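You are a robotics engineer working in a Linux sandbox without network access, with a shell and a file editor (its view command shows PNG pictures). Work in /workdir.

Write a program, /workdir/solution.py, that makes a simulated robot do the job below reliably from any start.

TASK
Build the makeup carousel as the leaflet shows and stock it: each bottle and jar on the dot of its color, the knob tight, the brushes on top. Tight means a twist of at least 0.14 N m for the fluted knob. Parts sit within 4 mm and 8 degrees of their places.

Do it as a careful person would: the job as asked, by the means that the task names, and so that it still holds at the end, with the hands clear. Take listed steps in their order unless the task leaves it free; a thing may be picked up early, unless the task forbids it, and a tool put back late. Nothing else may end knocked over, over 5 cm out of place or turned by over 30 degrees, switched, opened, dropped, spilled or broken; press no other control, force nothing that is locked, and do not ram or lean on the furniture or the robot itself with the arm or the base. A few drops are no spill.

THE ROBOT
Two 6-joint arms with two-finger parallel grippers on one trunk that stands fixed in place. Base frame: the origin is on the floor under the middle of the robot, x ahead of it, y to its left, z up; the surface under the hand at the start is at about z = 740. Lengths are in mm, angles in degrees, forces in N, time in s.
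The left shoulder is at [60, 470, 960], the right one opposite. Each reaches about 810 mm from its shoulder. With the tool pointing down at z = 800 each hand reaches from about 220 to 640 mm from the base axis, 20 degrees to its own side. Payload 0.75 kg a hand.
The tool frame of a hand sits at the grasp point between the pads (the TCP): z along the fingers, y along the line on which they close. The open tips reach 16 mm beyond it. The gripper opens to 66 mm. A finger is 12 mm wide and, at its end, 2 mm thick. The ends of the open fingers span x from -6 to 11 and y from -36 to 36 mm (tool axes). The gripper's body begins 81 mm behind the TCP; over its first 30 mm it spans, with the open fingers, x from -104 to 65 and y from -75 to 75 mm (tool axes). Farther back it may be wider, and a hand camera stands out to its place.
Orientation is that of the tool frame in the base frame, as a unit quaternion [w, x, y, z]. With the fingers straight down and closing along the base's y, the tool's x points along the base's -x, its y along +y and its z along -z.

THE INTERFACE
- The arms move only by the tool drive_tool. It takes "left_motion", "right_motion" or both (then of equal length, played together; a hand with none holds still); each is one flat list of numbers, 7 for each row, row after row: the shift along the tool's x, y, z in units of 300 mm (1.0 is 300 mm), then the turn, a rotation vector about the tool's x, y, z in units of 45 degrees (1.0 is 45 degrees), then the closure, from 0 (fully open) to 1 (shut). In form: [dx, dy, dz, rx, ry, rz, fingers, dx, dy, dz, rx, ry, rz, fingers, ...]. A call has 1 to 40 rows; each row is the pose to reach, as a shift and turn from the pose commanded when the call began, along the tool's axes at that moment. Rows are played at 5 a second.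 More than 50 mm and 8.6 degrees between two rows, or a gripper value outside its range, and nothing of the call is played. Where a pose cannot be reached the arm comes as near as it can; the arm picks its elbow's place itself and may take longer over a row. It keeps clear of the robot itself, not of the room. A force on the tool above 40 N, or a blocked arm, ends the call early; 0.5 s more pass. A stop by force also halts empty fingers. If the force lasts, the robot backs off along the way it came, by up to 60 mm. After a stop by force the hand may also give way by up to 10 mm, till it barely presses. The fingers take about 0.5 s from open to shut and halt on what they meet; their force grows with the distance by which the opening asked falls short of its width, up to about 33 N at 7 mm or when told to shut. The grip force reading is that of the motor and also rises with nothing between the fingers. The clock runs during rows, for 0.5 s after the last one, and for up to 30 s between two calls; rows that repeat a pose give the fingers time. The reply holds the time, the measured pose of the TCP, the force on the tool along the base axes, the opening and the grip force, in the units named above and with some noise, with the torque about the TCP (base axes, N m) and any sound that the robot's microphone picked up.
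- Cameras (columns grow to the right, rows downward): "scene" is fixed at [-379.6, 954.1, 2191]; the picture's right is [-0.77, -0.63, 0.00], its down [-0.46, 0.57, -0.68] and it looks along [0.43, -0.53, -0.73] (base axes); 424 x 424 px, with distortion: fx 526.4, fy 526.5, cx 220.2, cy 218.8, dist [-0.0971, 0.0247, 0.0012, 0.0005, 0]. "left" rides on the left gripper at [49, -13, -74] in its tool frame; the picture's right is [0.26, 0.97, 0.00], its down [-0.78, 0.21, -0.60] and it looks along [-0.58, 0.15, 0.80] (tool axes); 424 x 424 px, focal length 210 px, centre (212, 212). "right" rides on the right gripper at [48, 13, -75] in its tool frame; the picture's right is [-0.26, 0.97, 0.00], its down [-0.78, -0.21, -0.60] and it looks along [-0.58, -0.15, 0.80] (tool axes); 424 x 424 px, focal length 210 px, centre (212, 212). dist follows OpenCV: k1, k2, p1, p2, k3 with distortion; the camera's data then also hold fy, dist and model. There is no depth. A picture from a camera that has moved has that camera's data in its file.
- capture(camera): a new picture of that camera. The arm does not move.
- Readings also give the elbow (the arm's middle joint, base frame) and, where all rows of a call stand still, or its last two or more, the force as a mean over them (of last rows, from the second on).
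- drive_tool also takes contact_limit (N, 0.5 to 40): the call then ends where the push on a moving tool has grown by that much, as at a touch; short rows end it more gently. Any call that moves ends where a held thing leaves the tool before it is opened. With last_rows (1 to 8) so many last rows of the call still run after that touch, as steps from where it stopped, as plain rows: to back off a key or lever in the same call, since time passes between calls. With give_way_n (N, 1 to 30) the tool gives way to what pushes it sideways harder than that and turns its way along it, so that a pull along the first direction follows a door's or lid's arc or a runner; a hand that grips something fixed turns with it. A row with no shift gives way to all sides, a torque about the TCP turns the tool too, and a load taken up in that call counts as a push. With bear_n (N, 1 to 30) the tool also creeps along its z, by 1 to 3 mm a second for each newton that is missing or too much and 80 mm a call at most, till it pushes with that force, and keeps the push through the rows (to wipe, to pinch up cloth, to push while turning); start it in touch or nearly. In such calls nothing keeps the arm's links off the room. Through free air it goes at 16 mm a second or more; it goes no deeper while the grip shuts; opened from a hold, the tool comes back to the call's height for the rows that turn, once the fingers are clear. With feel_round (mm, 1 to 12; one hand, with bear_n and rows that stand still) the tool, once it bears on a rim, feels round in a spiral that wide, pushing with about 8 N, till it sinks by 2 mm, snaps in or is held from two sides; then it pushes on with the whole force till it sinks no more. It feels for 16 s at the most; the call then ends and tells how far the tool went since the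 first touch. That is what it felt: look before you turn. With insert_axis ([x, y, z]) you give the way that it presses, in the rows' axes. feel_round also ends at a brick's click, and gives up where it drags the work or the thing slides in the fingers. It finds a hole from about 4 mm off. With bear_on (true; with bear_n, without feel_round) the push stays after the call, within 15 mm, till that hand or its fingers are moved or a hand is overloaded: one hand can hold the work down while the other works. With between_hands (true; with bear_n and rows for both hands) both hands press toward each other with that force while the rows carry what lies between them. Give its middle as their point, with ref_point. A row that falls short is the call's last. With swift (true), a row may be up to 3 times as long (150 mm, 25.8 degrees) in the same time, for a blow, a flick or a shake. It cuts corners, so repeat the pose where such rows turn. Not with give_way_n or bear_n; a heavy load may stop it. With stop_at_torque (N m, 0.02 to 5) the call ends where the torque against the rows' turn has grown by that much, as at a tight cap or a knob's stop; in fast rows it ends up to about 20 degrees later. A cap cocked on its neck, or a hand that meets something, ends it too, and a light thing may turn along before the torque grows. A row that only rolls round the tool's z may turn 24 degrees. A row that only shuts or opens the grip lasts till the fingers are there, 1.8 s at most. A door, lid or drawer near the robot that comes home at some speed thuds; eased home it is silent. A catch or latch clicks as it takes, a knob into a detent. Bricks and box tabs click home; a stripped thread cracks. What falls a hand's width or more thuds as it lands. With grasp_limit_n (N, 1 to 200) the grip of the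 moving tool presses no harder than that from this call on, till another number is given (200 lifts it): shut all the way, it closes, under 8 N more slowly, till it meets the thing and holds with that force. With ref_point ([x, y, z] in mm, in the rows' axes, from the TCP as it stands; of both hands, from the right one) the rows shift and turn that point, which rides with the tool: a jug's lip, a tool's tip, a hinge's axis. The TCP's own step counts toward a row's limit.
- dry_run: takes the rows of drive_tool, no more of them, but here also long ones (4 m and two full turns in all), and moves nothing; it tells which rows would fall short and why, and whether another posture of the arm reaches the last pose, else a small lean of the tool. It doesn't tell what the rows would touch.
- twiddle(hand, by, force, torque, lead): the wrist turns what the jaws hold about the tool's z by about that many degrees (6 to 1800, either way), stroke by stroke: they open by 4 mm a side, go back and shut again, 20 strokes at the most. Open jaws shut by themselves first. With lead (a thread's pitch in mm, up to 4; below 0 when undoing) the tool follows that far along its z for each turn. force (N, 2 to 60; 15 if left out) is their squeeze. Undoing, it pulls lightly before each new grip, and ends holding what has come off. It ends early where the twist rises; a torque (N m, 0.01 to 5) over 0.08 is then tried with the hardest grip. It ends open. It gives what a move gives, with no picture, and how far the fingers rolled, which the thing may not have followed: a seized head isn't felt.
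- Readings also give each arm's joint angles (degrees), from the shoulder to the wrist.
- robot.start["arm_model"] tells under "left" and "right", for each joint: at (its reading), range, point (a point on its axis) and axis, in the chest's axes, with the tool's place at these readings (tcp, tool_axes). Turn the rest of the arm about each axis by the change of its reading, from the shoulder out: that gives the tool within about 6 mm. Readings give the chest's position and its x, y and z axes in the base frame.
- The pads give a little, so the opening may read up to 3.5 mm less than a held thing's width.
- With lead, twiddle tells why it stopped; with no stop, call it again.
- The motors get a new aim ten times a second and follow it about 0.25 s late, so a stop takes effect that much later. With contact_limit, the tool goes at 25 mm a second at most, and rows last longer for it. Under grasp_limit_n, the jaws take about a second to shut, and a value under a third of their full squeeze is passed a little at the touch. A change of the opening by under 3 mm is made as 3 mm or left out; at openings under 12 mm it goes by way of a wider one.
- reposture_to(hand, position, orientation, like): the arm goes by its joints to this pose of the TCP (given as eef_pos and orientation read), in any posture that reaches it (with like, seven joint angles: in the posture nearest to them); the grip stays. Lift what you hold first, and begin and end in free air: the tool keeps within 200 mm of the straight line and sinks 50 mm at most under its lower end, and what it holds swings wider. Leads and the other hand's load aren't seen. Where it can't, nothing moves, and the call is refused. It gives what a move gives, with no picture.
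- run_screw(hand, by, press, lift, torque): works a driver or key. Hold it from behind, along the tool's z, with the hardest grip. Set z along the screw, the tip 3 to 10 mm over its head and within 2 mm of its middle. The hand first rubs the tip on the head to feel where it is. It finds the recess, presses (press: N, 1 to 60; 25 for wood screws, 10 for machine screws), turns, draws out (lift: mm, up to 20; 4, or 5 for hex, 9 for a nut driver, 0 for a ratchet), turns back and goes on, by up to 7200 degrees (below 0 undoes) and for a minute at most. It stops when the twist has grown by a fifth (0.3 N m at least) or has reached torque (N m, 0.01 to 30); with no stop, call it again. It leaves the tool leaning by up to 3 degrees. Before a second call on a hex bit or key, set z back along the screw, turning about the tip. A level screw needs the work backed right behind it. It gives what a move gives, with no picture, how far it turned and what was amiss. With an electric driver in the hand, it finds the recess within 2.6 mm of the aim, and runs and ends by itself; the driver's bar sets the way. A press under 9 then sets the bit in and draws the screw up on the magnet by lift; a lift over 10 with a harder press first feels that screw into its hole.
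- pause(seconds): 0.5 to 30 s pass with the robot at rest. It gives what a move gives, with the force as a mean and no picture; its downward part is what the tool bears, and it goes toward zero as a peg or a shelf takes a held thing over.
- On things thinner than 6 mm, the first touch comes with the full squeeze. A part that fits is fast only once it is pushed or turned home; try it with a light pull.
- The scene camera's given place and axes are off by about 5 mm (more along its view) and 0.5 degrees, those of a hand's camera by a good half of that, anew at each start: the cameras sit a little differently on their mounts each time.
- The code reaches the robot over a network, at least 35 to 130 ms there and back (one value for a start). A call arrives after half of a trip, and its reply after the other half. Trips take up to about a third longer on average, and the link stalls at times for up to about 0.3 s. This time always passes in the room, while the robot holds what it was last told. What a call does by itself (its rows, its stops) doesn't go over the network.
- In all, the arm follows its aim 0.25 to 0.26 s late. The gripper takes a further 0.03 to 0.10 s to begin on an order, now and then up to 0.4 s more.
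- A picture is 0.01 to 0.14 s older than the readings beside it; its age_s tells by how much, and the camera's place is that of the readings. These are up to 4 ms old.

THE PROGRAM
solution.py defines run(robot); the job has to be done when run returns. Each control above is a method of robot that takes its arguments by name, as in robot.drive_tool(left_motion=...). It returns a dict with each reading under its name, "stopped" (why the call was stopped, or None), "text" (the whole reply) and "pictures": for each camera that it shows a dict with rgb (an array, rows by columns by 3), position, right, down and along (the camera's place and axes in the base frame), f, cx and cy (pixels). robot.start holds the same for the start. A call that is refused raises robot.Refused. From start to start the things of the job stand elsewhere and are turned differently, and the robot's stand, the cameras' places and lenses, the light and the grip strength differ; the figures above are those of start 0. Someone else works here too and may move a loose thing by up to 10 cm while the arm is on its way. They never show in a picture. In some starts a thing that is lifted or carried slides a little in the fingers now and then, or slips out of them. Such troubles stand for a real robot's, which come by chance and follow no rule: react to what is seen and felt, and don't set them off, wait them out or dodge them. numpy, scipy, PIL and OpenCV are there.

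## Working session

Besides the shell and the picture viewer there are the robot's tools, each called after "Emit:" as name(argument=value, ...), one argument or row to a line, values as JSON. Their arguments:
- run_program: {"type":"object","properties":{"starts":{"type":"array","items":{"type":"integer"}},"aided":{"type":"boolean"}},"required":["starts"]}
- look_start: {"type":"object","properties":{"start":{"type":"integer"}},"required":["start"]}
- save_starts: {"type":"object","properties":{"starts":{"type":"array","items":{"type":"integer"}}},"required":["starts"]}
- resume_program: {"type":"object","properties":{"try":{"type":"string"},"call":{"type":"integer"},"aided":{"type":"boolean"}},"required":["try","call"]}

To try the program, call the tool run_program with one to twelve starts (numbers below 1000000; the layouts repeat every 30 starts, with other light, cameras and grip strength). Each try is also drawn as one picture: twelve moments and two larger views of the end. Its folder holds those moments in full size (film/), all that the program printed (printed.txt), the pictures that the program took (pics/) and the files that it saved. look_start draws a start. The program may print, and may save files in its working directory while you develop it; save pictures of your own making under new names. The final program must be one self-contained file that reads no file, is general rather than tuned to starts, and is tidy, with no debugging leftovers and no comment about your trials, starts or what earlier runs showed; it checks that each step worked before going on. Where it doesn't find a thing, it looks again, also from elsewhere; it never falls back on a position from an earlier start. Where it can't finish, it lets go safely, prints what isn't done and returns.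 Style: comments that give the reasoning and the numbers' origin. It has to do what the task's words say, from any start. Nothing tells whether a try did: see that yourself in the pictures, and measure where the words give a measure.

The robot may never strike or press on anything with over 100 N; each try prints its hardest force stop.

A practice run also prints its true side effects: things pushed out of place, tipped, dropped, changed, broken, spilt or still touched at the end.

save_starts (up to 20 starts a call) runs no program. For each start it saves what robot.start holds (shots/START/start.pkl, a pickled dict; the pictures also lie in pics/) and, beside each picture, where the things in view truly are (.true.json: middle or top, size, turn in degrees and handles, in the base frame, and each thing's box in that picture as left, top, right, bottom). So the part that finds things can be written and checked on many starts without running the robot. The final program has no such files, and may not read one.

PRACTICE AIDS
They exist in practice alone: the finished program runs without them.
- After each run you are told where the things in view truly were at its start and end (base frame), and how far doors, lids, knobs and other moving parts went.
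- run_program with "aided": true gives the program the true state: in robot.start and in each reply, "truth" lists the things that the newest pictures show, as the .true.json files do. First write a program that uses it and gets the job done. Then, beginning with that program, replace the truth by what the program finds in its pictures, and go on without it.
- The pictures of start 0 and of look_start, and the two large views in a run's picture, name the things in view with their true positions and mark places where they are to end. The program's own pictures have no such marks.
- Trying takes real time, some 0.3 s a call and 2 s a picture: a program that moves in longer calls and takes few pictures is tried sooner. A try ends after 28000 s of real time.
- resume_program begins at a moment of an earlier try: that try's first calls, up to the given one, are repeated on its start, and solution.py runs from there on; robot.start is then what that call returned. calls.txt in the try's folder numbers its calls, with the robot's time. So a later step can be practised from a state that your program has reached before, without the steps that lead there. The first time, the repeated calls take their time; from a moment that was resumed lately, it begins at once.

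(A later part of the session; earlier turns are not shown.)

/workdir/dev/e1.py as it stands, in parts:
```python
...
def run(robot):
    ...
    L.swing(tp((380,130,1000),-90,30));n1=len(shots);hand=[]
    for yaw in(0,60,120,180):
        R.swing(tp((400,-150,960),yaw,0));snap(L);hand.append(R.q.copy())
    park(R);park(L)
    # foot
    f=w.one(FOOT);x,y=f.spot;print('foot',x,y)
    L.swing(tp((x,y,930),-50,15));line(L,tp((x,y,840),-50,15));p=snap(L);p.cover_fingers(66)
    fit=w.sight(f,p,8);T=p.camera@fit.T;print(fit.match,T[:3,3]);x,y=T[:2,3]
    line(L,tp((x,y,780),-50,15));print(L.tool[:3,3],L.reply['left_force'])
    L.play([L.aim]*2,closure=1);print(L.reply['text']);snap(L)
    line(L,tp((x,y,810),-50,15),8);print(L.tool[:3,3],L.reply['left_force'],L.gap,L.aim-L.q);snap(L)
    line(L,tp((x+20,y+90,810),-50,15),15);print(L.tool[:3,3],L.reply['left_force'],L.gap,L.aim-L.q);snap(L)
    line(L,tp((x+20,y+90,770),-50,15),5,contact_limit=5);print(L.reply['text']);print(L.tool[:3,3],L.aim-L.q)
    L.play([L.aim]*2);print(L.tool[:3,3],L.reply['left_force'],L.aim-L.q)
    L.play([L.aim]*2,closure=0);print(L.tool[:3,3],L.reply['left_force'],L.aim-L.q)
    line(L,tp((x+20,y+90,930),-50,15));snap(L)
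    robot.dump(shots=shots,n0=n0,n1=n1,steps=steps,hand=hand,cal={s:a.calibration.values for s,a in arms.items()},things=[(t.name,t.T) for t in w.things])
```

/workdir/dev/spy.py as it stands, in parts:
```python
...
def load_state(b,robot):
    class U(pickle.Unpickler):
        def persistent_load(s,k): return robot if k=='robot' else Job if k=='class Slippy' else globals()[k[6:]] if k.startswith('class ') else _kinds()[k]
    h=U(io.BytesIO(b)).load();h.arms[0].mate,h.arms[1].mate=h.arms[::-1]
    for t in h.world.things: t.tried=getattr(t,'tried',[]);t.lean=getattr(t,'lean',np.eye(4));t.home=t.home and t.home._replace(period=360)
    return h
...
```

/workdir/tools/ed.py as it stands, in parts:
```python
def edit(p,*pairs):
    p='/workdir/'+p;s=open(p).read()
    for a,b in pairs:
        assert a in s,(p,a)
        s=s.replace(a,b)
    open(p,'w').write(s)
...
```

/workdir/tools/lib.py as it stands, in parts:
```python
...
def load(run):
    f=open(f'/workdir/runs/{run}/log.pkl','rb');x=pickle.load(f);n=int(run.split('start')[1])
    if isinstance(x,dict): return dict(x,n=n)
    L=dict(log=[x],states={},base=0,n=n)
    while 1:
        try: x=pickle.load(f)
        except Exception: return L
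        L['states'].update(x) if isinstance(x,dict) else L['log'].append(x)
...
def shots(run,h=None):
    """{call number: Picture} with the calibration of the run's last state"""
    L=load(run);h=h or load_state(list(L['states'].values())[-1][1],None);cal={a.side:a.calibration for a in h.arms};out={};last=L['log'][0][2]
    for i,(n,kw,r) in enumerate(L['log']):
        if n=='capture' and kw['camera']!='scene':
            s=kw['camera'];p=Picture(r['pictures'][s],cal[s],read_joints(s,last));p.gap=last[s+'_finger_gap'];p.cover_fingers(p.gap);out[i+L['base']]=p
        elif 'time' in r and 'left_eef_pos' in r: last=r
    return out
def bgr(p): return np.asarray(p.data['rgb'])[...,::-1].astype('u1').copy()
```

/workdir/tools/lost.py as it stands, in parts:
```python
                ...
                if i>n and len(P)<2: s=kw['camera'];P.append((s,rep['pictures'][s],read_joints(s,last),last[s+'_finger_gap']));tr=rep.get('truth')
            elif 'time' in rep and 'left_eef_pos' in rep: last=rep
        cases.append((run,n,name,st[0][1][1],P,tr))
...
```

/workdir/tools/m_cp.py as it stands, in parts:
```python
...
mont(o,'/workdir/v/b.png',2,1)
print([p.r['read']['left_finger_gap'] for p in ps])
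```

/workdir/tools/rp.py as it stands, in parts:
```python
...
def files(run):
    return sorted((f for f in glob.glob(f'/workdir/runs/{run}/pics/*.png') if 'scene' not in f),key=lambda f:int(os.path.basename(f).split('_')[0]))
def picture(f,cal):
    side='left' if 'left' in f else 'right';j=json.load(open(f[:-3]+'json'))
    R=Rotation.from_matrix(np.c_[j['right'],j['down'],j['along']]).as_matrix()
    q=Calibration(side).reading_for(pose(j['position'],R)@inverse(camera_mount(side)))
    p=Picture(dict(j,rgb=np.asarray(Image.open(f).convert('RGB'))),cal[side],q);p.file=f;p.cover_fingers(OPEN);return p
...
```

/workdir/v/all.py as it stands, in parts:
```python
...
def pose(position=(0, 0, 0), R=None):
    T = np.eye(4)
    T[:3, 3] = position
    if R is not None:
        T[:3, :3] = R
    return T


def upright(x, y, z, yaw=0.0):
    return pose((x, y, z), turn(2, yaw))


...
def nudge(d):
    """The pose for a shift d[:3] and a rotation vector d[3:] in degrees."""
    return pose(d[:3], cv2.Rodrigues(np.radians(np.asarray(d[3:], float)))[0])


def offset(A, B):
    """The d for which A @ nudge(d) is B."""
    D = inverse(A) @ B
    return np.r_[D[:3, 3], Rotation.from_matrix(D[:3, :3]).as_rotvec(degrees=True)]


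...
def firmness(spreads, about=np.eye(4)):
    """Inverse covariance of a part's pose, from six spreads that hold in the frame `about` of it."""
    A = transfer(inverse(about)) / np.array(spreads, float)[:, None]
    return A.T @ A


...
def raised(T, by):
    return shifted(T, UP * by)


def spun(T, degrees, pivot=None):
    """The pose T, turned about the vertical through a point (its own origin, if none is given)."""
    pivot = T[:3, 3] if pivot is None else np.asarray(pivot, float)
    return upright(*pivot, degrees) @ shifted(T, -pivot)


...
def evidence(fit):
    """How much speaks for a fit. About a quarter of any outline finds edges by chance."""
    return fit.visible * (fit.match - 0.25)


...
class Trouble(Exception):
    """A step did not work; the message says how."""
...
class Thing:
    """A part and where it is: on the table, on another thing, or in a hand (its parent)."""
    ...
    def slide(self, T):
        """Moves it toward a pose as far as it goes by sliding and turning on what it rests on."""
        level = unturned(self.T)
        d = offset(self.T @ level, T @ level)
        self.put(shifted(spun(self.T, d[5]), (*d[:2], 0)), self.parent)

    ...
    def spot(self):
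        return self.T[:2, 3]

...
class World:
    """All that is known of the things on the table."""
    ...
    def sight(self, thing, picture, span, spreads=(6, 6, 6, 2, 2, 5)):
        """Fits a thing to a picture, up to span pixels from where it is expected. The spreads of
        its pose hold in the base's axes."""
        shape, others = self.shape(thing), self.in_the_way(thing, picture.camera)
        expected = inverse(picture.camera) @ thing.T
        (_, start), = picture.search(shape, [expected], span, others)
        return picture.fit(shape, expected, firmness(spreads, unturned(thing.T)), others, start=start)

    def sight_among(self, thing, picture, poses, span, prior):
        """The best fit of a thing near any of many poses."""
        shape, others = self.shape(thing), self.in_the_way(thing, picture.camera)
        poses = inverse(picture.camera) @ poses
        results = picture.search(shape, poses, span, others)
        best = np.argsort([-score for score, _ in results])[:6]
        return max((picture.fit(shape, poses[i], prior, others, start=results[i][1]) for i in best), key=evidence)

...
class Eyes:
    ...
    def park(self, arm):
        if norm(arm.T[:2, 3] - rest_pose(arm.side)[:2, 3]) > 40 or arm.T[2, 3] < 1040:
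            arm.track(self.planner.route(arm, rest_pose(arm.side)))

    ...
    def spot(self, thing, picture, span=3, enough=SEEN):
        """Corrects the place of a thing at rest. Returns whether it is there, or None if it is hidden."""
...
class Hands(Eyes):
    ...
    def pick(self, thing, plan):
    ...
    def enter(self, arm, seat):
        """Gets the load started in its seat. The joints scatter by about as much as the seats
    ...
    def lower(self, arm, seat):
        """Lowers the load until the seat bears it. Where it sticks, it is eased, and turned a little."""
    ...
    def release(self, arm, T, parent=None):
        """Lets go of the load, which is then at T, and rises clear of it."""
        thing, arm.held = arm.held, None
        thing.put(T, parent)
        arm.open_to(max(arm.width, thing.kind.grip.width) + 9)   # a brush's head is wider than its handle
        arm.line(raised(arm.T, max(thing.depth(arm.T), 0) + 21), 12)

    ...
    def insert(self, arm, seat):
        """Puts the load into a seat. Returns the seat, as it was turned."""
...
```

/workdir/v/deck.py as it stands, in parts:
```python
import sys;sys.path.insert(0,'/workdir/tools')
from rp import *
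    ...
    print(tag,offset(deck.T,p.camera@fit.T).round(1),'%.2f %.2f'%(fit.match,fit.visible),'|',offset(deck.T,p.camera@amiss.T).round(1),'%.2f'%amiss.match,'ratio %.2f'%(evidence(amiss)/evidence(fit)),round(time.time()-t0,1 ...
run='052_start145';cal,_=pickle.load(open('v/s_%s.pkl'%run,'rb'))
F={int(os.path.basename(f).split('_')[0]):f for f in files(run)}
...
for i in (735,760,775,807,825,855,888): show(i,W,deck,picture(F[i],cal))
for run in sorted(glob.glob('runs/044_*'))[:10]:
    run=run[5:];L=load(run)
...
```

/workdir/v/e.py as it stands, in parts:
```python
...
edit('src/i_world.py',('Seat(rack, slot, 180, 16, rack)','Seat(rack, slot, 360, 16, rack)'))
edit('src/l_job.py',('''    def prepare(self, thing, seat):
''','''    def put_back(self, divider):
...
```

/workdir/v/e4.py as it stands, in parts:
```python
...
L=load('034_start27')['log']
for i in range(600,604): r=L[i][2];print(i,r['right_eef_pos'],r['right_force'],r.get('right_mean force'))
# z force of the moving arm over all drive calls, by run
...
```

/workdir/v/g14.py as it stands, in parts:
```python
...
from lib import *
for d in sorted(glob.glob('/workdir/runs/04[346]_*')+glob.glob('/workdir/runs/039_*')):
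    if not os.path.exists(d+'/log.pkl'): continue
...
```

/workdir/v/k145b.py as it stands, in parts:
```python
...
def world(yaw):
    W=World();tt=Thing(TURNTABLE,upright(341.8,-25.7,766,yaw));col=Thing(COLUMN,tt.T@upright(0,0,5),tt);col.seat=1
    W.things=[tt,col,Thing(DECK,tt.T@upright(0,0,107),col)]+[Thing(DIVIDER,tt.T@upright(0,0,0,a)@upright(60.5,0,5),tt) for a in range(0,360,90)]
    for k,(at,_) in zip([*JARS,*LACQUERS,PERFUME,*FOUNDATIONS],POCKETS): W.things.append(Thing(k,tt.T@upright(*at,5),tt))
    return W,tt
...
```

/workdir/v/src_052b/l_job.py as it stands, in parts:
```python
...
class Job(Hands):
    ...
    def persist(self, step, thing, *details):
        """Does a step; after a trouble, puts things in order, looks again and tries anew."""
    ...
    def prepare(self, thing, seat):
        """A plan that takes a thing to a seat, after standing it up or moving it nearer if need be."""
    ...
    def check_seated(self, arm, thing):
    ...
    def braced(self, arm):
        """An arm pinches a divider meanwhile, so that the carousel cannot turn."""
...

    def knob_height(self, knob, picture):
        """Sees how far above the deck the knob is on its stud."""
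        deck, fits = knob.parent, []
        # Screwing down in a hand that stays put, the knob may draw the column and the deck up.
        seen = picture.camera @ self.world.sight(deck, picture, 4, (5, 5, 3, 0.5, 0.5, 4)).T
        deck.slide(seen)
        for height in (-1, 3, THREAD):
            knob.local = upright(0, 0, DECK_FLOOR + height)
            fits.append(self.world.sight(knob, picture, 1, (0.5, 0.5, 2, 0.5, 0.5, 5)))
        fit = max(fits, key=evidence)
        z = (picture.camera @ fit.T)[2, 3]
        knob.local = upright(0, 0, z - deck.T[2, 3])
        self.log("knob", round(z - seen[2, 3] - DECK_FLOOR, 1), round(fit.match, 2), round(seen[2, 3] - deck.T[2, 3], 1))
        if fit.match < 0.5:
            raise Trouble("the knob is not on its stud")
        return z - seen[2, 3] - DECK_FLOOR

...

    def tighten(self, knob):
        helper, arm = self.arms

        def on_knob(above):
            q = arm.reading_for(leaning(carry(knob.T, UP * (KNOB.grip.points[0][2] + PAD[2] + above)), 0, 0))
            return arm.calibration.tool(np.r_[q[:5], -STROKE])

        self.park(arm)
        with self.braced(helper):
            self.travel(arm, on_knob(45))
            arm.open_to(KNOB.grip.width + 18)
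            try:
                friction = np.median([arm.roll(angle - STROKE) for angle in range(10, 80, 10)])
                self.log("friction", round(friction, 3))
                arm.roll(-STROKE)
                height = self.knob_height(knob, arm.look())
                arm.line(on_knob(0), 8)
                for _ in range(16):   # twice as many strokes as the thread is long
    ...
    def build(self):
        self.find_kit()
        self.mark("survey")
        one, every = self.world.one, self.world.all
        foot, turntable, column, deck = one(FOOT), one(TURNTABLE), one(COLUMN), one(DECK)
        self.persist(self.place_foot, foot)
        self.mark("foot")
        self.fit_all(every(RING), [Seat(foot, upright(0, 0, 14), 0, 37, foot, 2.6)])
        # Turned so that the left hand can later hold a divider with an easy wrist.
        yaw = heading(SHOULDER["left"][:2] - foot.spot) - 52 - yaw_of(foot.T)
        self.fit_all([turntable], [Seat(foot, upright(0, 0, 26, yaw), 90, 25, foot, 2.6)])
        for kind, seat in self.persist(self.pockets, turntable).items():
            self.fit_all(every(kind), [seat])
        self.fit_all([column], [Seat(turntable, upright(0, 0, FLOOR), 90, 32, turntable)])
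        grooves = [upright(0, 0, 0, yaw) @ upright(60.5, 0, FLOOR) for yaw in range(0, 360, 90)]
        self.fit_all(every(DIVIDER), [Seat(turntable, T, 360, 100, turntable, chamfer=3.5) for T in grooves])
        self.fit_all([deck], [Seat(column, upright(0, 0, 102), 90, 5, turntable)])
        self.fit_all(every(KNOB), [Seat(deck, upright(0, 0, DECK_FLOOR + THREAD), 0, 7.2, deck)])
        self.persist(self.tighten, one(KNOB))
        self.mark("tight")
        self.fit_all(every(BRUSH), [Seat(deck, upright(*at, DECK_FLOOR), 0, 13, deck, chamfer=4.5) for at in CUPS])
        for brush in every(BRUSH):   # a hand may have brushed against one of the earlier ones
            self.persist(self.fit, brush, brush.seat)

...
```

```bash
cd /workdir && cat src/d_view.py | sed -n 1,231p && cat tools/rp.py && cat tools/dry.py
```

```text
# ------------------------------------------------------------------------------ pictures

FAINTEST_EDGE = 4.0   # grey levels a pixel: about twice what the grain makes
EDGE_NOISE = 0.8      # px; neighbouring points err together, so more than one point's scatter

# Each paint's log(R/G), log(B/G) and log brightness, less those of the table top, which takes
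# out a camera's cast and exposure.
GREY = np.array([0.09, 0.11])
PAINTS = {"table": (0, 0, -0.05), "white": (0.09, 0.11, 0.1), "steel": (0.09, 0.12, 0.1), "black": (0.09, 0.08, -1.2),
          "gold": (0.29, -0.33, -0.1), "pink": (0.37, 0.16, 0), "rack": (0.17, 0.14, -0.2),
          "red": (0.95, 0.12, -0.6), "purple": (0.37, 0.68, -0.45), "yellow": (0.21, -0.6, -0.4),
          "teal": (-0.52, 0.04, -0.55), "blue": (-0.25, 0.41, -0.15), "tan": (0.27, -0.145, -0.1),
          "brown": (0.43, -0.23, -0.7), "bristle": (0.38, -0.08, -0.4)}

# A fitted pose, its inverse covariance, the share of the visible outline that lies on edges,
# and the share of the outline that is visible.
Fit = collections.namedtuple("Fit", "T info match visible")


def evidence(fit):
    """How much speaks for a fit. About a quarter of any outline finds edges by chance."""
    return fit.visible * (fit.match - 0.25)


def tint(rgb):
    logs = np.log(np.asarray(rgb, np.float32) + 4)
    return np.stack([logs[..., 0] - logs[..., 1], logs[..., 2] - logs[..., 1], logs.mean(-1)], -1)


def likeness(tints, paint):
    """From 0 to 1, how well tints (relative to the table's) go with a paint."""
    if paint == "ground":   # the table, or the robot's black plate behind it
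        return np.maximum(likeness(tints, "table"), 0.6 * likeness(tints, "black"))
    ideal = np.array(PAINTS[paint], np.float32)
    off = tints - ideal
    if paint == "black":
        return np.clip((-0.5 - tints[..., 2]) / 0.4, 0, 1) * (np.abs(off[..., :2]).max(-1) < 0.25)
    # Gloss, shade and blur change a paint's saturation and brightness much more than its hue.
    depth = norm(ideal[:2] - GREY)
    x, y = unit(ideal[:2] - GREY) if depth > 0.05 else (1, 0)
    miss = (((off[..., 0] * x + off[..., 1] * y) / (0.04 + 0.45 * depth ** 1.5)) ** 2
            + ((off[..., 1] * x - off[..., 0] * y) / (0.04 + 0.07 * depth)) ** 2 + (off[..., 2] / 0.6) ** 2)
    return 1 / (1 + (miss / 2) ** 2)


class Picture:
    """One picture of a hand camera, with the arm's calibration and its joint readings then."""

    def __init__(self, data, calibration, q):
        self.data, self.calibration, self.q = data, calibration, q
        self.skew = np.zeros(3)   # a correction of the camera's place
        self.focal = data["f"]
        # The given centre counts from the picture's corner, arrays from the first pixel's middle.
        self.centre = np.array([data["cx"], data["cy"]]) - 0.5
        self.smooth = self.blurred(0.6)
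        self.open = np.ones(self.smooth.shape[:2], bool)

    def blurred(self, by):
        return cv2.GaussianBlur(np.asarray(self.data["rgb"], np.float32), (0, 0), by)

    @property
    def camera(self):
        return shifted(self.calibration.tool(self.q) @ self.calibration.mount(), self.skew)

    def slopes(self):
        soft = self.blurred(1.0)
        return (np.stack([cv2.Sobel(soft, -1, 1, 0), cv2.Sobel(soft, -1, 0, 1)], -1) / 8).astype(np.float16)

    def tints(self):
        soft = self.blurred(1.0)
        tints = tint(soft)
        red, blue = tints[..., 0], tints[..., 1]
        green = self.open & (np.abs(red + blue + 0.25) < 0.12) & (np.abs(red - blue - 0.08) < 0.32)
        tints -= np.median(tints[green], 0) if green.sum() > 500 else np.float32((-0.04, -0.2, 4.85))
        # An overexposed pixel has lost the camera's cast along with its colour.
        tints[(soft.min(-1) > 215) & (soft.max(-1) > 243)] = PAINTS["white"]
        return tints

    def clear_of(self, bodies):
        """The pixels that show none of some convex bodies, given by points in the camera's frame."""
        covered = np.zeros(self.open.shape, np.uint8)
        for points in bodies:
            cv2.fillConvexPoly(covered, cv2.convexHull(np.rint(self.project(points)).astype(np.int32)), 1)
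        return cv2.dilate(covered, np.ones((5, 5), np.uint8)) == 0

    def cover_fingers(self, gap):
        self.open = self.clear_of(carry(inverse(self.calibration.mount()), corners) for corners in fingers(gap))
        self.open[-42:] = False   # the gripper's rail

    def without(self, things):
        """A copy that leaves out what these things account for."""
        bodies = [carry(inverse(self.camera) @ t.T, t.kind.balls[:, :3]) for t in things]
        rest = copy.copy(self)
        rest.tints, rest.slopes = self.tints, self.slopes
        rest.open = self.open & self.clear_of(points for points in bodies if points[:, 2].min() > 20)
        return rest

    def project(self, points):
        return points[..., :2] / np.maximum(points[..., 2:], 1.0) * self.focal + self.centre

    def rays(self, pixels):
        flat = (np.asarray(pixels, float) - self.centre) / self.focal
        return np.concatenate([flat, np.ones_like(flat[..., :1])], -1)

    def shows(self, pixels):
        i = np.rint(pixels).astype(int)
        size = np.array(self.open.shape[::-1])
        inside = ((i >= 3) & (i < size - 3)).all(-1)
        i = np.clip(i, 0, size - 1)
        return inside & self.open[i[..., 1], i[..., 0]]

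    def sample(self, pixels):
        pixels = pixels.astype(np.float32)
        return cv2.remap(self.smooth, pixels[..., 0], pixels[..., 1], cv2.INTER_CUBIC, borderMode=cv2.BORDER_REPLICATE)

    def outline(self, marks, T):
        """Pixels and inward normals of edge points of a part at T (in the camera's frame)."""
        points = carry(T, marks[:, :3])
        pixels = self.project(points)
        run = self.project(points + marks[:, 3:6] @ T[:3, :3].T) - pixels
        return pixels, unit(run)[:, ::-1] * (1, -1), np.linalg.norm(run, axis=1) * points[:, 2] / self.focal

    def visible(self, shape, T, others=(), most=4000):
        """Which of a shape's edge points this picture shows; others are (shape, pose) in the way."""
        eye = inverse(T)[:3, 3]
        marks = shape.edges(eye)
        marks = marks[::1 + len(marks) // most]
        pixels, _, length = self.outline(marks, T)
        seen = self.shows(pixels) & (length > 0.12) & (carry(T, marks[:, :3])[:, 2] > 15)
        for other, where in [(shape, T), *others]:
            i = np.flatnonzero(seen)
            back = inverse(where)
            seen[i] = ~other.hides(carry(back @ T, marks[i, :3]), back[:3, 3])
        return marks, seen

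    def edge_strength(self, pixels, normals, cues, steps):
        """Colour slope across each edge at the given steps along its normal."""
        along = normals[:, ::-1] * (1, -1)
        grid = pixels[:, None] + np.r_[steps[0] - 0.5, steps, steps[-1] + 0.5][:, None] * normals[:, None]
        colour = sum(self.sample(grid + k * along[:, None]) for k in (-1, 0, 1)) / 3
        slope = colour[:, 2:] - colour[:, :-2]
        agrees = (slope * cues[:, None]).sum(-1) >= 0
        return np.linalg.norm(slope, axis=-1) * agrees

    def nearest_edges(self, pixels, normals, cues, reach):
        """How far along each normal the likeliest edge lies, and its strength (0 for none)."""
        steps = np.arange(-np.ceil(reach) - 0.5, np.ceil(reach) + 0.6, 0.5)
        s = self.edge_strength(pixels, normals, cues, steps)
        before, here, after = s[:, :-2], s[:, 1:-1], s[:, 2:]
        peak = (here >= before) & (here > after) & (here > FAINTEST_EDGE)
        merit = peak * np.sqrt(here) * np.exp(-0.5 * (steps[1:-1] / (0.6 * reach)) ** 2)
        row, k = np.arange(len(s)), merit.argmax(1)
        a, b, c = before[row, k], here[row, k], after[row, k]
        fine = np.clip(0.25 * (a - c) / np.minimum(a - 2 * b + c, -1e-6), -0.25, 0.25)
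        return steps[1:-1][k] + fine, b * peak[row, k]

    def fit(self, shape, T, prior, others=(), reaches=(4, 3, 2.5, 2, 1.5, 1.5), start=None):
        """Slides a shape onto the picture's edges; prior is the firmness of the expected pose T."""
        expected, T = T, T if start is None else start
        for i, reach in enumerate(reaches):
            if i % 3 == 0:
                marks, seen = self.visible(shape, T, others)
                marks = marks[seen]
            if len(marks) < 12:
                return Fit(T, np.zeros((6, 6)), 0.0, 0.0)
            pixels, normals, _ = self.outline(marks, T)
            points = carry(T, marks[:, :3])
            # Close up, the shapes' own errors of about 0.6 mm are more than a pixel.
            slack = np.clip(0.6 * self.focal / points[:, 2], 0.9, 1.8)
            reach = max(reach, np.median(slack) + 0.6)
            gaps, strength = self.nearest_edges(pixels, normals, marks[:, 6:], reach)
            pull = np.c_[normals, -(normals * points[:, :2]).sum(1) / points[:, 2]] * self.focal / points[:, 2:]
            pull = pull @ T[:3, :3]
            J = np.c_[pull, np.radians(np.cross(marks[:, :3], pull))]
            step, back = np.zeros(6), offset(T, expected)
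            for _ in range(3):
                miss = gaps - J @ step
                weight = np.minimum(strength / 15, 1) / (1 + (miss * 4 / reach) ** 2) / EDGE_NOISE ** 2
                info = J.T @ (J * weight[:, None])
                step = np.linalg.solve(info + prior, J.T @ (weight * gaps) + prior @ back)
            T = T @ nudge(step)
        return Fit(T, info, float(np.mean((strength > 0) & (np.abs(miss) < slack))), len(marks) / len(seen))

    def search(self, shape, guesses, span, others=()):
        """Slides each guess by up to span pixels onto the most edges. Returns (score, pose) of each."""
        results = []
        for T in guesses:
            marks, seen = self.visible(shape, T, others, most=400)
            marks = marks[seen]
            if len(marks) < 12:
                results.append((0.0, T))
                continue
            pixels, normals, _ = self.outline(marks, T)
            grid = np.rint(pixels).astype(int)[:, :, None] + np.arange(-span, span + 1)
            grid = np.clip(grid, 0, len(self.open) - 1)
            slope = np.einsum("nvuck,nk->nvuc", self.slopes[grid[:, 1, :, None], grid[:, 0, None, :]], normals)
            agrees = np.einsum("nvuc,nc->nvu", slope, marks[:, 6:]) >= 0
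            score = (np.minimum(np.linalg.norm(slope, axis=-1), 12) * agrees).mean(0)
            v, u = np.unravel_index(score.argmax(), score.shape)
            results.append((score.max(), self.slid(T, pixels.mean(0), (u - span, v - span))))
        return results

    def paint_match(self, kind, T):
        """From 0 to 1, how well the colours along a solid part's axis go with its paints."""
        points, paints = np.outer(np.linspace(0.1, 0.95, 18) * kind.height, UP), [s[0] for s in kind.shape.solids]
        if len(set(paints) - {None}) < 2:   # it is the same at both ends
            return 1.0
        pixels = np.rint(self.project(carry(T, points))).astype(int)
        solids = kind.shape.cast(points, inverse(T)[:3, 3])[0]
        alike = [likeness(self.tints[v, u], paints[k]) for (u, v), k in zip(pixels, solids)
                 if paints[k] and self.shows(np.array([u, v]))]
        return np.mean(alike or [0.85])   # with no paint in sight, what a true match mostly gets

    def patch_match(self, kind, T):
        """From 0 to 1, how well a part's silhouette agrees with the patch of the table that is hidden."""
        across = np.mgrid[-1:1:31j, -1:1:31j, 0:1].reshape(3, -1).T * (0.6 * kind.height + 14)
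        points = carry(T, UP * kind.height / 2) + across
        points = points[self.shows(self.project(points))]
        u, v = np.rint(self.project(points)).astype(int).T
        inside = kind.shape.cast(carry(inverse(T), 2 * points), inverse(T)[:3, 3])[0] >= 0
        hidden = likeness(self.tints[v, u], "table") < 0.5
        return ((inside & hidden).sum() + 1) / ((inside | hidden).sum() + 2)

    def slid(self, T, pixel, by):
        """The pose T, swung about the camera so that its picture moves by so many pixels."""
        swing = np.cross(unit(self.rays(pixel)), unit(self.rays(np.add(pixel, by))))
        return nudge(np.r_[0, 0, 0, np.degrees(swing)]) @ T
"""replays the survey of a clean run from its saved pictures"""
from lib import *
import os
from PIL import Image
Eyes.log=lambda s,*a:None
Eyes.mark=lambda s,*a:None
def files(run):
    return sorted((f for f in glob.glob(f'/workdir/runs/{run}/pics/*.png') if 'scene' not in f),key=lambda f:int(os.path.basename(f).split('_')[0]))
def picture(f,cal):
    side='left' if 'left' in f else 'right';j=json.load(open(f[:-3]+'json'))
    R=Rotation.from_matrix(np.c_[j['right'],j['down'],j['along']]).as_matrix()
    q=Calibration(side).reading_for(pose(j['position'],R)@inverse(camera_mount(side)))
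    p=Picture(dict(j,rgb=np.asarray(Image.open(f).convert('RGB'))),cal[side],q);p.file=f;p.cover_fingers(OPEN);return p
class FakeArm:
    def __init__(s,side): s.side=side;s.q=None
    def track(s,*a): pass
    def reading_for(s,T): return np.zeros(6)
def replay(run):
    fs=[f for f in files(run) if int(os.path.basename(f).split('_')[0])>0][:18]
    h=Eyes.__new__(Eyes);h.world=World();h.arms=[FakeArm('left'),FakeArm('right')];P=[]
    for a in h.arms: a.q=np.zeros(6)
    def tour(arm,aside=0):
        ps=[picture(f,{arm.side:arm.calibration}) for f in fs if arm.side in f];P.extend(ps);return ps
    h.tour=tour
    try: h.survey(0);err=''
    except Trouble as e: err=str(e)
    del h.tour
    return h,P,err
"""whole job, planning only, on the true layouts"""
from t10 import *
import traceback,os
class Robot:
    Refused=KeyError
class DryArm(Arm):
    def __init__(s,side):
        s.side=side;s.skew=None;s.mate=None;s.calibration=Calibration(side);s.held=None;s.gap=66;s.q=solve_joints(side,rest_pose(side));s.closure=0;s.aim=s.q;s.bias=np.zeros(6)
        s.reply=collections.defaultdict(int);s.width=s.wide=4
    def track(s,readings,free=True):
        for q in readings:
            assert np.isfinite(q).all()
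            if q[2]<8 or q[1]>69.8 or abs(q[5])>173 or q[4]>124 or q[4]<6 or abs(q[3])>130: s.job.warn.add('limit %s %s'%(s.job.now,q.round()//10*10))
        if np.abs(np.diff([s.q]+list(readings),axis=0)).max()>25: s.job.warn.add('jump '+s.job.now)
        s.q=readings[-1];s.job.rows+=len(readings)
    def open_to(s,gap): s.closure=1-min(gap,OPEN)/OPEN;s.gap=gap if gap else s.wide-1
    def shut(s,f=0): s.open_to(0)
    def relax(s): pass
    def roll(s,a): return 0
    def look(s): return None
    def take_aim(s): pass
class Dry(Job):
    def __init__(s,n):
        h=load_state(open('/workdir/v/sv%d.pkl'%n,'rb').read(),None);s.world=h.world;s.arms=[DryArm('left'),DryArm('right')]
        for a,b in zip(s.arms,h.arms): a.calibration=b.calibration;a.calibration.values[1]+=float(os.environ.get("SH",0));a.q=a.reading_for(rest_pose(a.side))
        s.planner=Planner(s.world,s.arms);s.tight=False;s.patience=40;s.out=[];s.warn=set();s.rows=0;s.now=''
        for a in s.arms: a.job=s
        s.arms[0].mate,s.arms[1].mate=s.arms[::-1]
    def survey(s,a): pass
    def seen(s): raise
    def gauge(s,arm,t):
        for a in(50,-50): s.view(arm,t.T[:3,3],220,a)
        return []
    def mark(s,k): pass
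    def log(s,*a):
        if a[0] in('plan','stow'): s.out.append('%s%s:%s%.0f'%('>'*(a[0]=='stow'),a[1].split()[-1][:3],a[2][0],a[3]))
    def spot(s,*a): return True
    def see_held(s,*a): return 0
    def realign(s,*a): pass
    def post(s,arm,seat):
        T=s.planner.lookout(arm.mate,arm,seat)
        if T is None: s.warn.add('no lookout');return
        cam=(T@camera_mount('left'))[:3,3]-carry(seat.T,(0,0,100));s.out.append('[%d %.2f]'%(norm(cam),abs(unit(cam)@seat.T[:3,1])));s.travel(arm.mate,T)
    def pick(s,thing,plan): s.now=thing.name;plan.arm.wide=plan.width;super().pick(thing,plan)
    def release(s,arm,*a): super().release(arm,*a);arm.wide=4
    def see_pressing(s,*a): return np.zeros(6),0
    def lower(s,arm,seat): arm.line(s.at(arm,seat,0));return 0
    def check_seated(s,*a): pass
    def knob_height(s,*a): return 0
    def stroke(s,*a): return True
World.dot_colours=lambda s,p:[np.array(PAINTS[k]) for k in 'yellow teal purple red blue tan brown'.split()[::1]]
if __name__=='__main__':
    for n in map(int,sys.argv[1:]):
        t0=time.time();j=Dry(n);err=''
        try: j.build()
        except Trouble as e: err='TROUBLE %s %s %s'%(j.now,e,[f.name for f in traceback.extract_tb(e.__traceback__)][2:])
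        except Exception: err=traceback.format_exc()[-600:]
        f=j.world.one(FOOT).spot;print(n,[round(norm(f-SHOULDER[s][:2])) for s in SHOULDER],*j.out,j.rows,round(time.time()-t0),sorted(j.warn)[:3] or '',err,flush=True)
```

```bash
cd /workdir && python3 - <<'E'
import sys;sys.path.insert(0,'tools')
from ed import *
edit('src/l_job.py',
('''    def knob_height(self, knob, picture):
        """Sees how far above the deck the knob is on its stud."""
        deck, fits = knob.parent, []
        # Screwing down in a hand that stays put, the knob may draw the column and the deck up.
        seen = picture.camera @ self.world.sight(deck, picture, 4, (5, 5, 3, 0.5, 0.5, 4)).T
        deck.slide(seen)
''','''    def see_deck(self, deck, picture):
        """The deck's pose. Until the knob is down, it can jump off its boss, which is 4 mm high."""
        poses = [spun(deck.T, by) for by in (-4, 0, 4)]   # the brace turns the carousel a little
        fit = self.world.sight_among(deck, picture, poses, 4, firmness((5, 5, 3, 0.5, 0.5, 4)))
        if fit.match < 0.7:
            leans = itertools.product((-5, 0, 5), (-5, 0, 5), range(-44, 45, 4))
            poses = [raised(deck.T, 4) @ nudge((0, 0, 0, *lean)) for lean in leans]
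            amiss = self.world.sight_among(deck, picture, poses, 8, firmness((3, 3, 3, 3, 3, 4)))
            self.log("deck?", round(fit.match, 2), round(amiss.match, 2), offset(deck.T, picture.camera @ amiss.T))
            if amiss.match > SEEN and evidence(amiss) > 1.6 * evidence(fit):
                deck.seat = None
                deck.put(picture.camera @ amiss.T, deck.parent)
                raise Trouble("the deck has come off its boss")
        deck.slide(picture.camera @ fit.T)
        return picture.camera @ fit.T

    def reseat(self, deck, seat):
        """Turns the deck back onto its boss, under the knob, which may have caught its thread."""
        plan = self.prepare(deck, seat._replace(period=360))
        self.pick(deck, plan)
        try:
            self.enter(plan.arm, seat)
            self.lower(plan.arm, seat)
        finally:
            self.release(plan.arm, seat.T, seat.host)
        deck.seat = seat
        self.check_seated(plan.arm, deck)

    def knob_height(self, knob, picture):
        """Sees how far above the deck the knob is on its stud."""
        deck, fits = knob.parent, []
        # Screwing down in a hand that stays put, the knob may draw the column and the deck up.
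        seen = self.see_deck(deck, picture)
'''),
('''    def tighten(self, knob):
        helper, arm = self.arms
''','''    def tighten(self, knob, deck_seat):
        (helper, arm), deck = self.arms, knob.parent
'''),
('''        self.park(arm)
        with self.braced(helper):
''','''        if deck.seat is None:
            self.reseat(deck, deck_seat)
        self.park(arm)
        with self.braced(helper):
            deck.put(deck_seat.T, deck.parent)   # it has to be square with the turntable, however it was last seen
'''),
('self.persist(self.tighten, one(KNOB))','self.persist(self.tighten, one(KNOB), deck.seat)'))
E
cat > v/deck2.py <<'E'
import sys;sys.path.insert(0,'/workdir/tools')
from rp import *
class J(Job):
    def __init__(s,W): s.world=W
    def log(s,*a): print('   ',*a)
def show(tag,W,deck,p):
    b=deck.local;seat=deck.seat
    try: T=J(W).see_deck(deck,p);print(tag,'ok',offset(deck.parent.T@b,T).round(1))
    except Trouble as e: print(tag,e);deck.local=b;deck.seat=seat
run='052_start145';cal,_=pickle.load(open('v/s_%s.pkl'%run,'rb'))
F={int(os.path.basename(f).split('_')[0]):f for f in files(run)}
W=World();tt=Thing(TURNTABLE,upright(341.8,-25.7,766,248));col=Thing(COLUMN,tt.T@upright(0,0,5),tt);deck=Thing(DECK,tt.T@upright(0,0,107),col);knob=Thing(KNOB,deck.T@upright(0,0,13.8),deck)
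W.things=[tt,col,deck,knob]
for i in (735,760,775,807,825,855,888): show(i,W,deck,picture(F[i],cal))
for run in sorted(glob.glob('runs/044_*'))[:10]+sorted(glob.glob('runs/039_*'))[:10]:
    run=run[5:]
    try: L=load(run)
    except Exception: continue
    if 'tight1' not in L['states']: continue
    h=load_state(L['states']['knob1'][1],None);a,b=L['states']['knob1'][0],L['states']['tight1'][0]
    S=shots(run,h);deck=h.world.one(DECK);ks=[k for k in S if a<k<b]
    h.log=lambda *a:None;h.spot(h.world.one(TURNTABLE),S[ks[0]]);deck.put(deck.seat.T,deck.parent)
    out=[]
    for k in ks[1:]:
        try: T=J(h.world).see_deck(deck,S[k]);out.append(round(offset(deck.seat.T,T)[5],1))
        except Trouble as e: out.append(str(e));break
    print(run,out)
E
python3 v/deck2.py
```

```text
735 ok [-0.1  2.   2.8 -0.4  0.  -0.2]
    deck? 0.47 0.93 [-3.18 -1.6   6.11  1.48 -5.51 18.16]
760 the deck has come off its boss
    deck? 0.46 0.95 [-4.   -0.41  5.72  0.33 -5.38 15.96]
775 the deck has come off its boss
    deck? 0.52 0.7 [-4.16 -0.88  4.69 -3.18 -4.08 11.96]
807 the deck has come off its boss
    deck? 0.51 0.71 [-3.31 -1.73  4.27 -0.28 -5.35 12.05]
825 the deck has come off its boss
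    deck? 0.37 0.65 [ -2.62   0.11   3.22  -3.94  -0.72 -23.78]
855 the deck has come off its boss
    deck? 0.36 0.71 [ -3.36   1.48   3.55  -2.29  -2.94 -36.56]
888 the deck has come off its boss
044_start110 [np.float64(3.7), np.float64(0.8), np.float64(0.4), np.float64(0.5), np.float64(-0.1), np.float64(-0.2), np.float64(-0.2), np.float64(0.0), np.float64(-1.4)]
044_start111 [np.float64(1.1), np.float64(-1.0), np.float64(-1.7), np.float64(-1.6), np.float64(-1.6), np.float64(-1.3), np.float64(-1.8), np.float64(-2.0), np.float64(-3.6)]
044_start112 [np.float64(-0.7), np.float64(-1.0), np.float64(-1.2), np.float64(-1.2), np.float64(-1.3), np.float64(-1.5), np.float64(-1.6), np.float64(-1.5), np.float64(-2.1)]
044_start113 [np.float64(2.2), np.float64(1.7), np.float64(1.1), np.float64(-0.2), np.float64(-0.9), np.float64(-1.3), np.float64(-0.8), np.float64(-1.3), np.float64(-2.3)]
044_start114 [np.float64(-3.0), np.float64(-4.0), np.float64(-4.3), np.float64(-4.6), np.float64(-5.1), np.float64(-5.6), np.float64(-5.4), np.float64(-5.5), np.float64(-5.6)]
044_start115 [np.float64(-1.1), np.float64(-1.4), np.float64(-1.5), np.float64(-1.9), np.float64(-2.8), np.float64(-2.8), np.float64(-2.4), np.float64(-3.3), np.float64(-3.6)]
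044_start116 [np.float64(-4.4), np.float64(-4.1), np.float64(-4.7), np.float64(-4.7), np.float64(-5.3), np.float64(-4.8), np.float64(-5.2), np.float64(-5.5), np.float64(-5.9)]
044_start117 [np.float64(-3.1), np.float64(-4.4), np.float64(-4.3), np.float64(-4.3), np.float64(-4.1), np.float64(-4.7), np.float64(-4.8), np.float64(-5.0), np.float64(-5.9)]
044_start118 [np.float64(1.9), np.float64(0.4), np.float64(-0.2), np.float64(-1.6), np.float64(-2.7), np.float64(-3.1), np.float64(-3.5), np.float64(-3.4), np.float64(-3.9)]
044_start119 [np.float64(2.1), np.float64(0.4), np.float64(-0.6), np.float64(-0.9), np.float64(-1.4), np.float64(-1.4), np.float64(-2.5), np.float64(-2.1), np.float64(-3.6)]
039_start60 [np.float64(0.4), np.float64(-1.2), np.float64(-4.0), np.float64(-5.2), np.float64(-4.8), np.float64(-4.5), np.float64(-4.5), np.float64(-3.2), np.float64(-3.7)]
039_start62 [np.float64(1.6), np.float64(0.3), np.float64(-0.6), np.float64(-0.8), np.float64(-1.0), np.float64(-1.2), np.float64(-1.3), np.float64(-1.4), np.float64(-1.5)]
039_start66 [np.float64(1.3), np.float64(-0.1), np.float64(-0.4), np.float64(-0.2), np.float64(-0.8), np.float64(-1.2), np.float64(-1.5), np.float64(-1.9), np.float64(-2.9)]
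039_start70 [np.float64(-2.5), np.float64(-3.6), np.float64(-5.0), np.float64(-5.8), np.float64(-4.8), np.float64(-5.2), np.float64(-4.9), np.float64(-4.9), np.float64(-5.3)]
039_start71 [np.float64(-0.3), np.float64(-1.5), np.float64(-2.1), np.float64(-2.4), np.float64(-2.8), np.float64(-3.5), np.float64(-2.8), np.float64(-3.4), np.float64(-4.0)]
039_start80 [np.float64(-4.5), np.float64(-5.1), np.float64(-4.1), np.float64(-3.8), np.float64(-3.9), np.float64(-4.2), np.float64(-4.0), np.float64(-3.8), np.float64(-3.3)]
039_start82 [np.float64(-2.7), np.float64(-2.9), np.float64(-3.0), np.float64(-3.5), np.float64(-2.7), np.float64(-3.1), np.float64(-3.4), np.float64(-2.9), np.float64(-3.4)]
039_start86 [np.float64(0.3), np.float64(-1.4), np.float64(0.8), np.float64(-0.3), np.float64(-3.8), np.float64(-4.6), np.float64(-4.8), np.float64(-4.8), np.float64(-5.1)]
    deck? 0.47 0.93 [ -0.14   1.74   4.2   -4.7    3.91 -12.21]
039_start87 ['the deck has come off its boss']
```

```bash
cd /workdir && grep -n -A45 "MARK knob1" runs/039_start87/log.txt | cut -c1-150 | grep -v twist; cat > v/d87.py <<'E'
import sys;sys.path.insert(0,'/workdir/tools')
from rp import *
run='039_start87';L=load(run)
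h=load_state(L['states']['knob1'][1],None);a,b=L['states']['knob1'][0],L['states']['tight1'][0]
S=shots(run,h);ks=[k for k in S if a-25<k<b];print(a,b,ks)
ims=[]
for k in ks[:12]:
    im=bgr(S[k]);cv2.putText(im,'%d %s'%(k,S[k].calibration.side),(5,20),0,.7,(0,0,255),2);ims.append(im)
while len(ims)<12: ims.append(ims[0]*0)
cv2.imwrite('v/a.png',np.vstack([np.hstack(ims[i:i+4]) for i in (0,4,8)]))
for i in range(a,a+22):
    n,kw,r=L['log'][i]
    if 'left_eef_pos' in r: print(i,n,[k for k in kw],r['time'],r['left_eef_pos'],r['left_force'],r['left_finger_gap'],r['right_eef_pos'],r['right_force'],r['text'][-60:] if 'sound' in r['text'] else '')
E
python3 v/d87.py
```

```text
389:697 MARK knob1 1647 79 249
390-702 spot turntable [1.16 0.01 0.1  0.04] 0.72 0.15
391-706 brace 2.9 35.0
392-717 friction 0.049
393-719 knob 4.3 0.88 3.3
401-734 knob 5.5 0.92 0.5
409-747 knob 4.2 0.94 0.4
417-761 knob 3.3 0.98 0.6
425-774 knob 2.1 0.92 0.6
697 889 [673, 675, 686, 692, 694, 697, 702, 719, 734, 747, 761, 774, 805, 837, 869, 883]
698 drive_tool ['left_motion'] 1289.4 [310.8, 88.7, 926.2] [7.6, -9.5, -1.2] 38.7 [301.1, -474.9, 1079.1] [0.5, 0.6, -0.1] 
699 drive_tool ['left_motion'] 1294.0 [366.2, 116.1, 896.0] [-6.8, 4.7, 0.6] 38.7 [301.1, -475.0, 1079.1] [1.5, 1.2, 0.7] 
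700 drive_tool ['left_motion'] 1295.8 [366.7, 118.5, 869.8] [1.3, -0.6, 4.0] 38.7 [301.0, -475.0, 1079.1] [1.6, 0.1, -0.5] 
701 drive_tool ['left_motion'] 1297.0 [366.7, 119.0, 869.3] [0.3, -0.1, 2.3] 65.6 [301.0, -475.0, 1079.2] [1.4, 0.5, 0.6] 
703 drive_tool ['left_motion'] 1298.4 [366.0, 119.1, 868.9] [0.5, -0.2, 2.9] 18.6 [301.0, -475.0, 1079.2] [1.1, -0.8, -0.3] 
704 drive_tool ['left_motion'] 1300.8 [360.5, 95.2, 836.7] [-4.3, 4.4, 3.4] 18.6 [301.0, -475.0, 1079.2] [1.2, -0.5, 0.0] 
705 drive_tool ['left_motion'] 1303.1 [355.7, 81.4, 815.5] [-4.0, 5.2, 3.4] 18.6 [301.0, -475.0, 1079.2] [1.5, 0.5, -0.1] 
706 drive_tool ['left_motion', 'grasp_limit_n'] 1304.3 [355.8, 81.2, 815.3] [-7.1, 5.7, 4.5] 2.9 [301.0, -475.0, 1079.2] [0.2, -0.5, 0.6] 
707 drive_tool ['right_motion'] 1309.0 [356.0, 80.4, 815.6] [-5.3, 4.7, 4.0] 2.9 [398.3, -328.2, 1070.9] [-6.9, -3.2, -4.0] 
708 drive_tool ['right_motion'] 1313.6 [356.1, 80.0, 815.5] [-4.2, 3.8, 4.0] 2.9 [382.1, -100.3, 1009.7] [-8.5, -9.7, -4.0] 
709 drive_tool ['right_motion'] 1316.4 [356.2, 79.8, 815.4] [-3.7, 3.4, 3.3] 2.9 [323.1, -3.7, 964.9] [-8.5, -13.9, -4.4] 
710 drive_tool ['right_motion'] 1317.6 [356.3, 79.8, 815.4] [-2.4, 4.4, 3.4] 2.9 [323.0, -3.0, 965.0] [-7.9, -14.0, -4.2] 
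711 drive_tool ['right_motion'] 1318.6 [356.4, 79.7, 815.4] [-2.7, 4.3, 3.7] 2.9 [323.4, -2.4, 964.2] [3.6, 6.2, 3.5] 
712 drive_tool ['right_motion'] 1319.6 [356.4, 79.7, 815.4] [-3.2, 3.3, 3.5] 2.9 [323.1, -2.7, 964.1] [-1.2, -3.8, -1.7] 
713 drive_tool ['right_motion'] 1320.6 [356.5, 79.6, 815.4] [-2.5, 3.9, 3.7] 2.9 [322.7, -3.1, 961.3] [5.0, 9.3, 2.6] 
714 drive_tool ['right_motion'] 1321.6 [356.5, 79.6, 815.4] [-1.6, 3.2, 4.0] 2.9 [322.6, -3.2, 961.3] [-3.4, -6.6, -2.2] 
715 drive_tool ['right_motion'] 1322.6 [356.5, 79.6, 815.4] [-1.7, 4.0, 3.1] 2.9 [322.5, -3.3, 961.4] [-3.3, -7.2, -3.5] 
716 drive_tool ['right_motion'] 1323.6 [356.6, 79.5, 815.4] [-1.9, 2.6, 3.1] 2.9 [322.7, -3.7, 961.9] [-6.3, -10.1, -2.9] 
717 drive_tool ['right_motion'] 1324.6 [356.6, 79.5, 815.4] [-1.2, 1.7, 2.9] 2.9 [322.5, -3.9, 962.0] [-2.8, -4.9, -2.6] 
718 drive_tool ['right_motion'] 1326.4 [356.6, 79.5, 815.4] [-1.1, 3.0, 3.4] 2.9 [322.4, -3.9, 962.1] [-4.6, -9.1, -3.0] 
```

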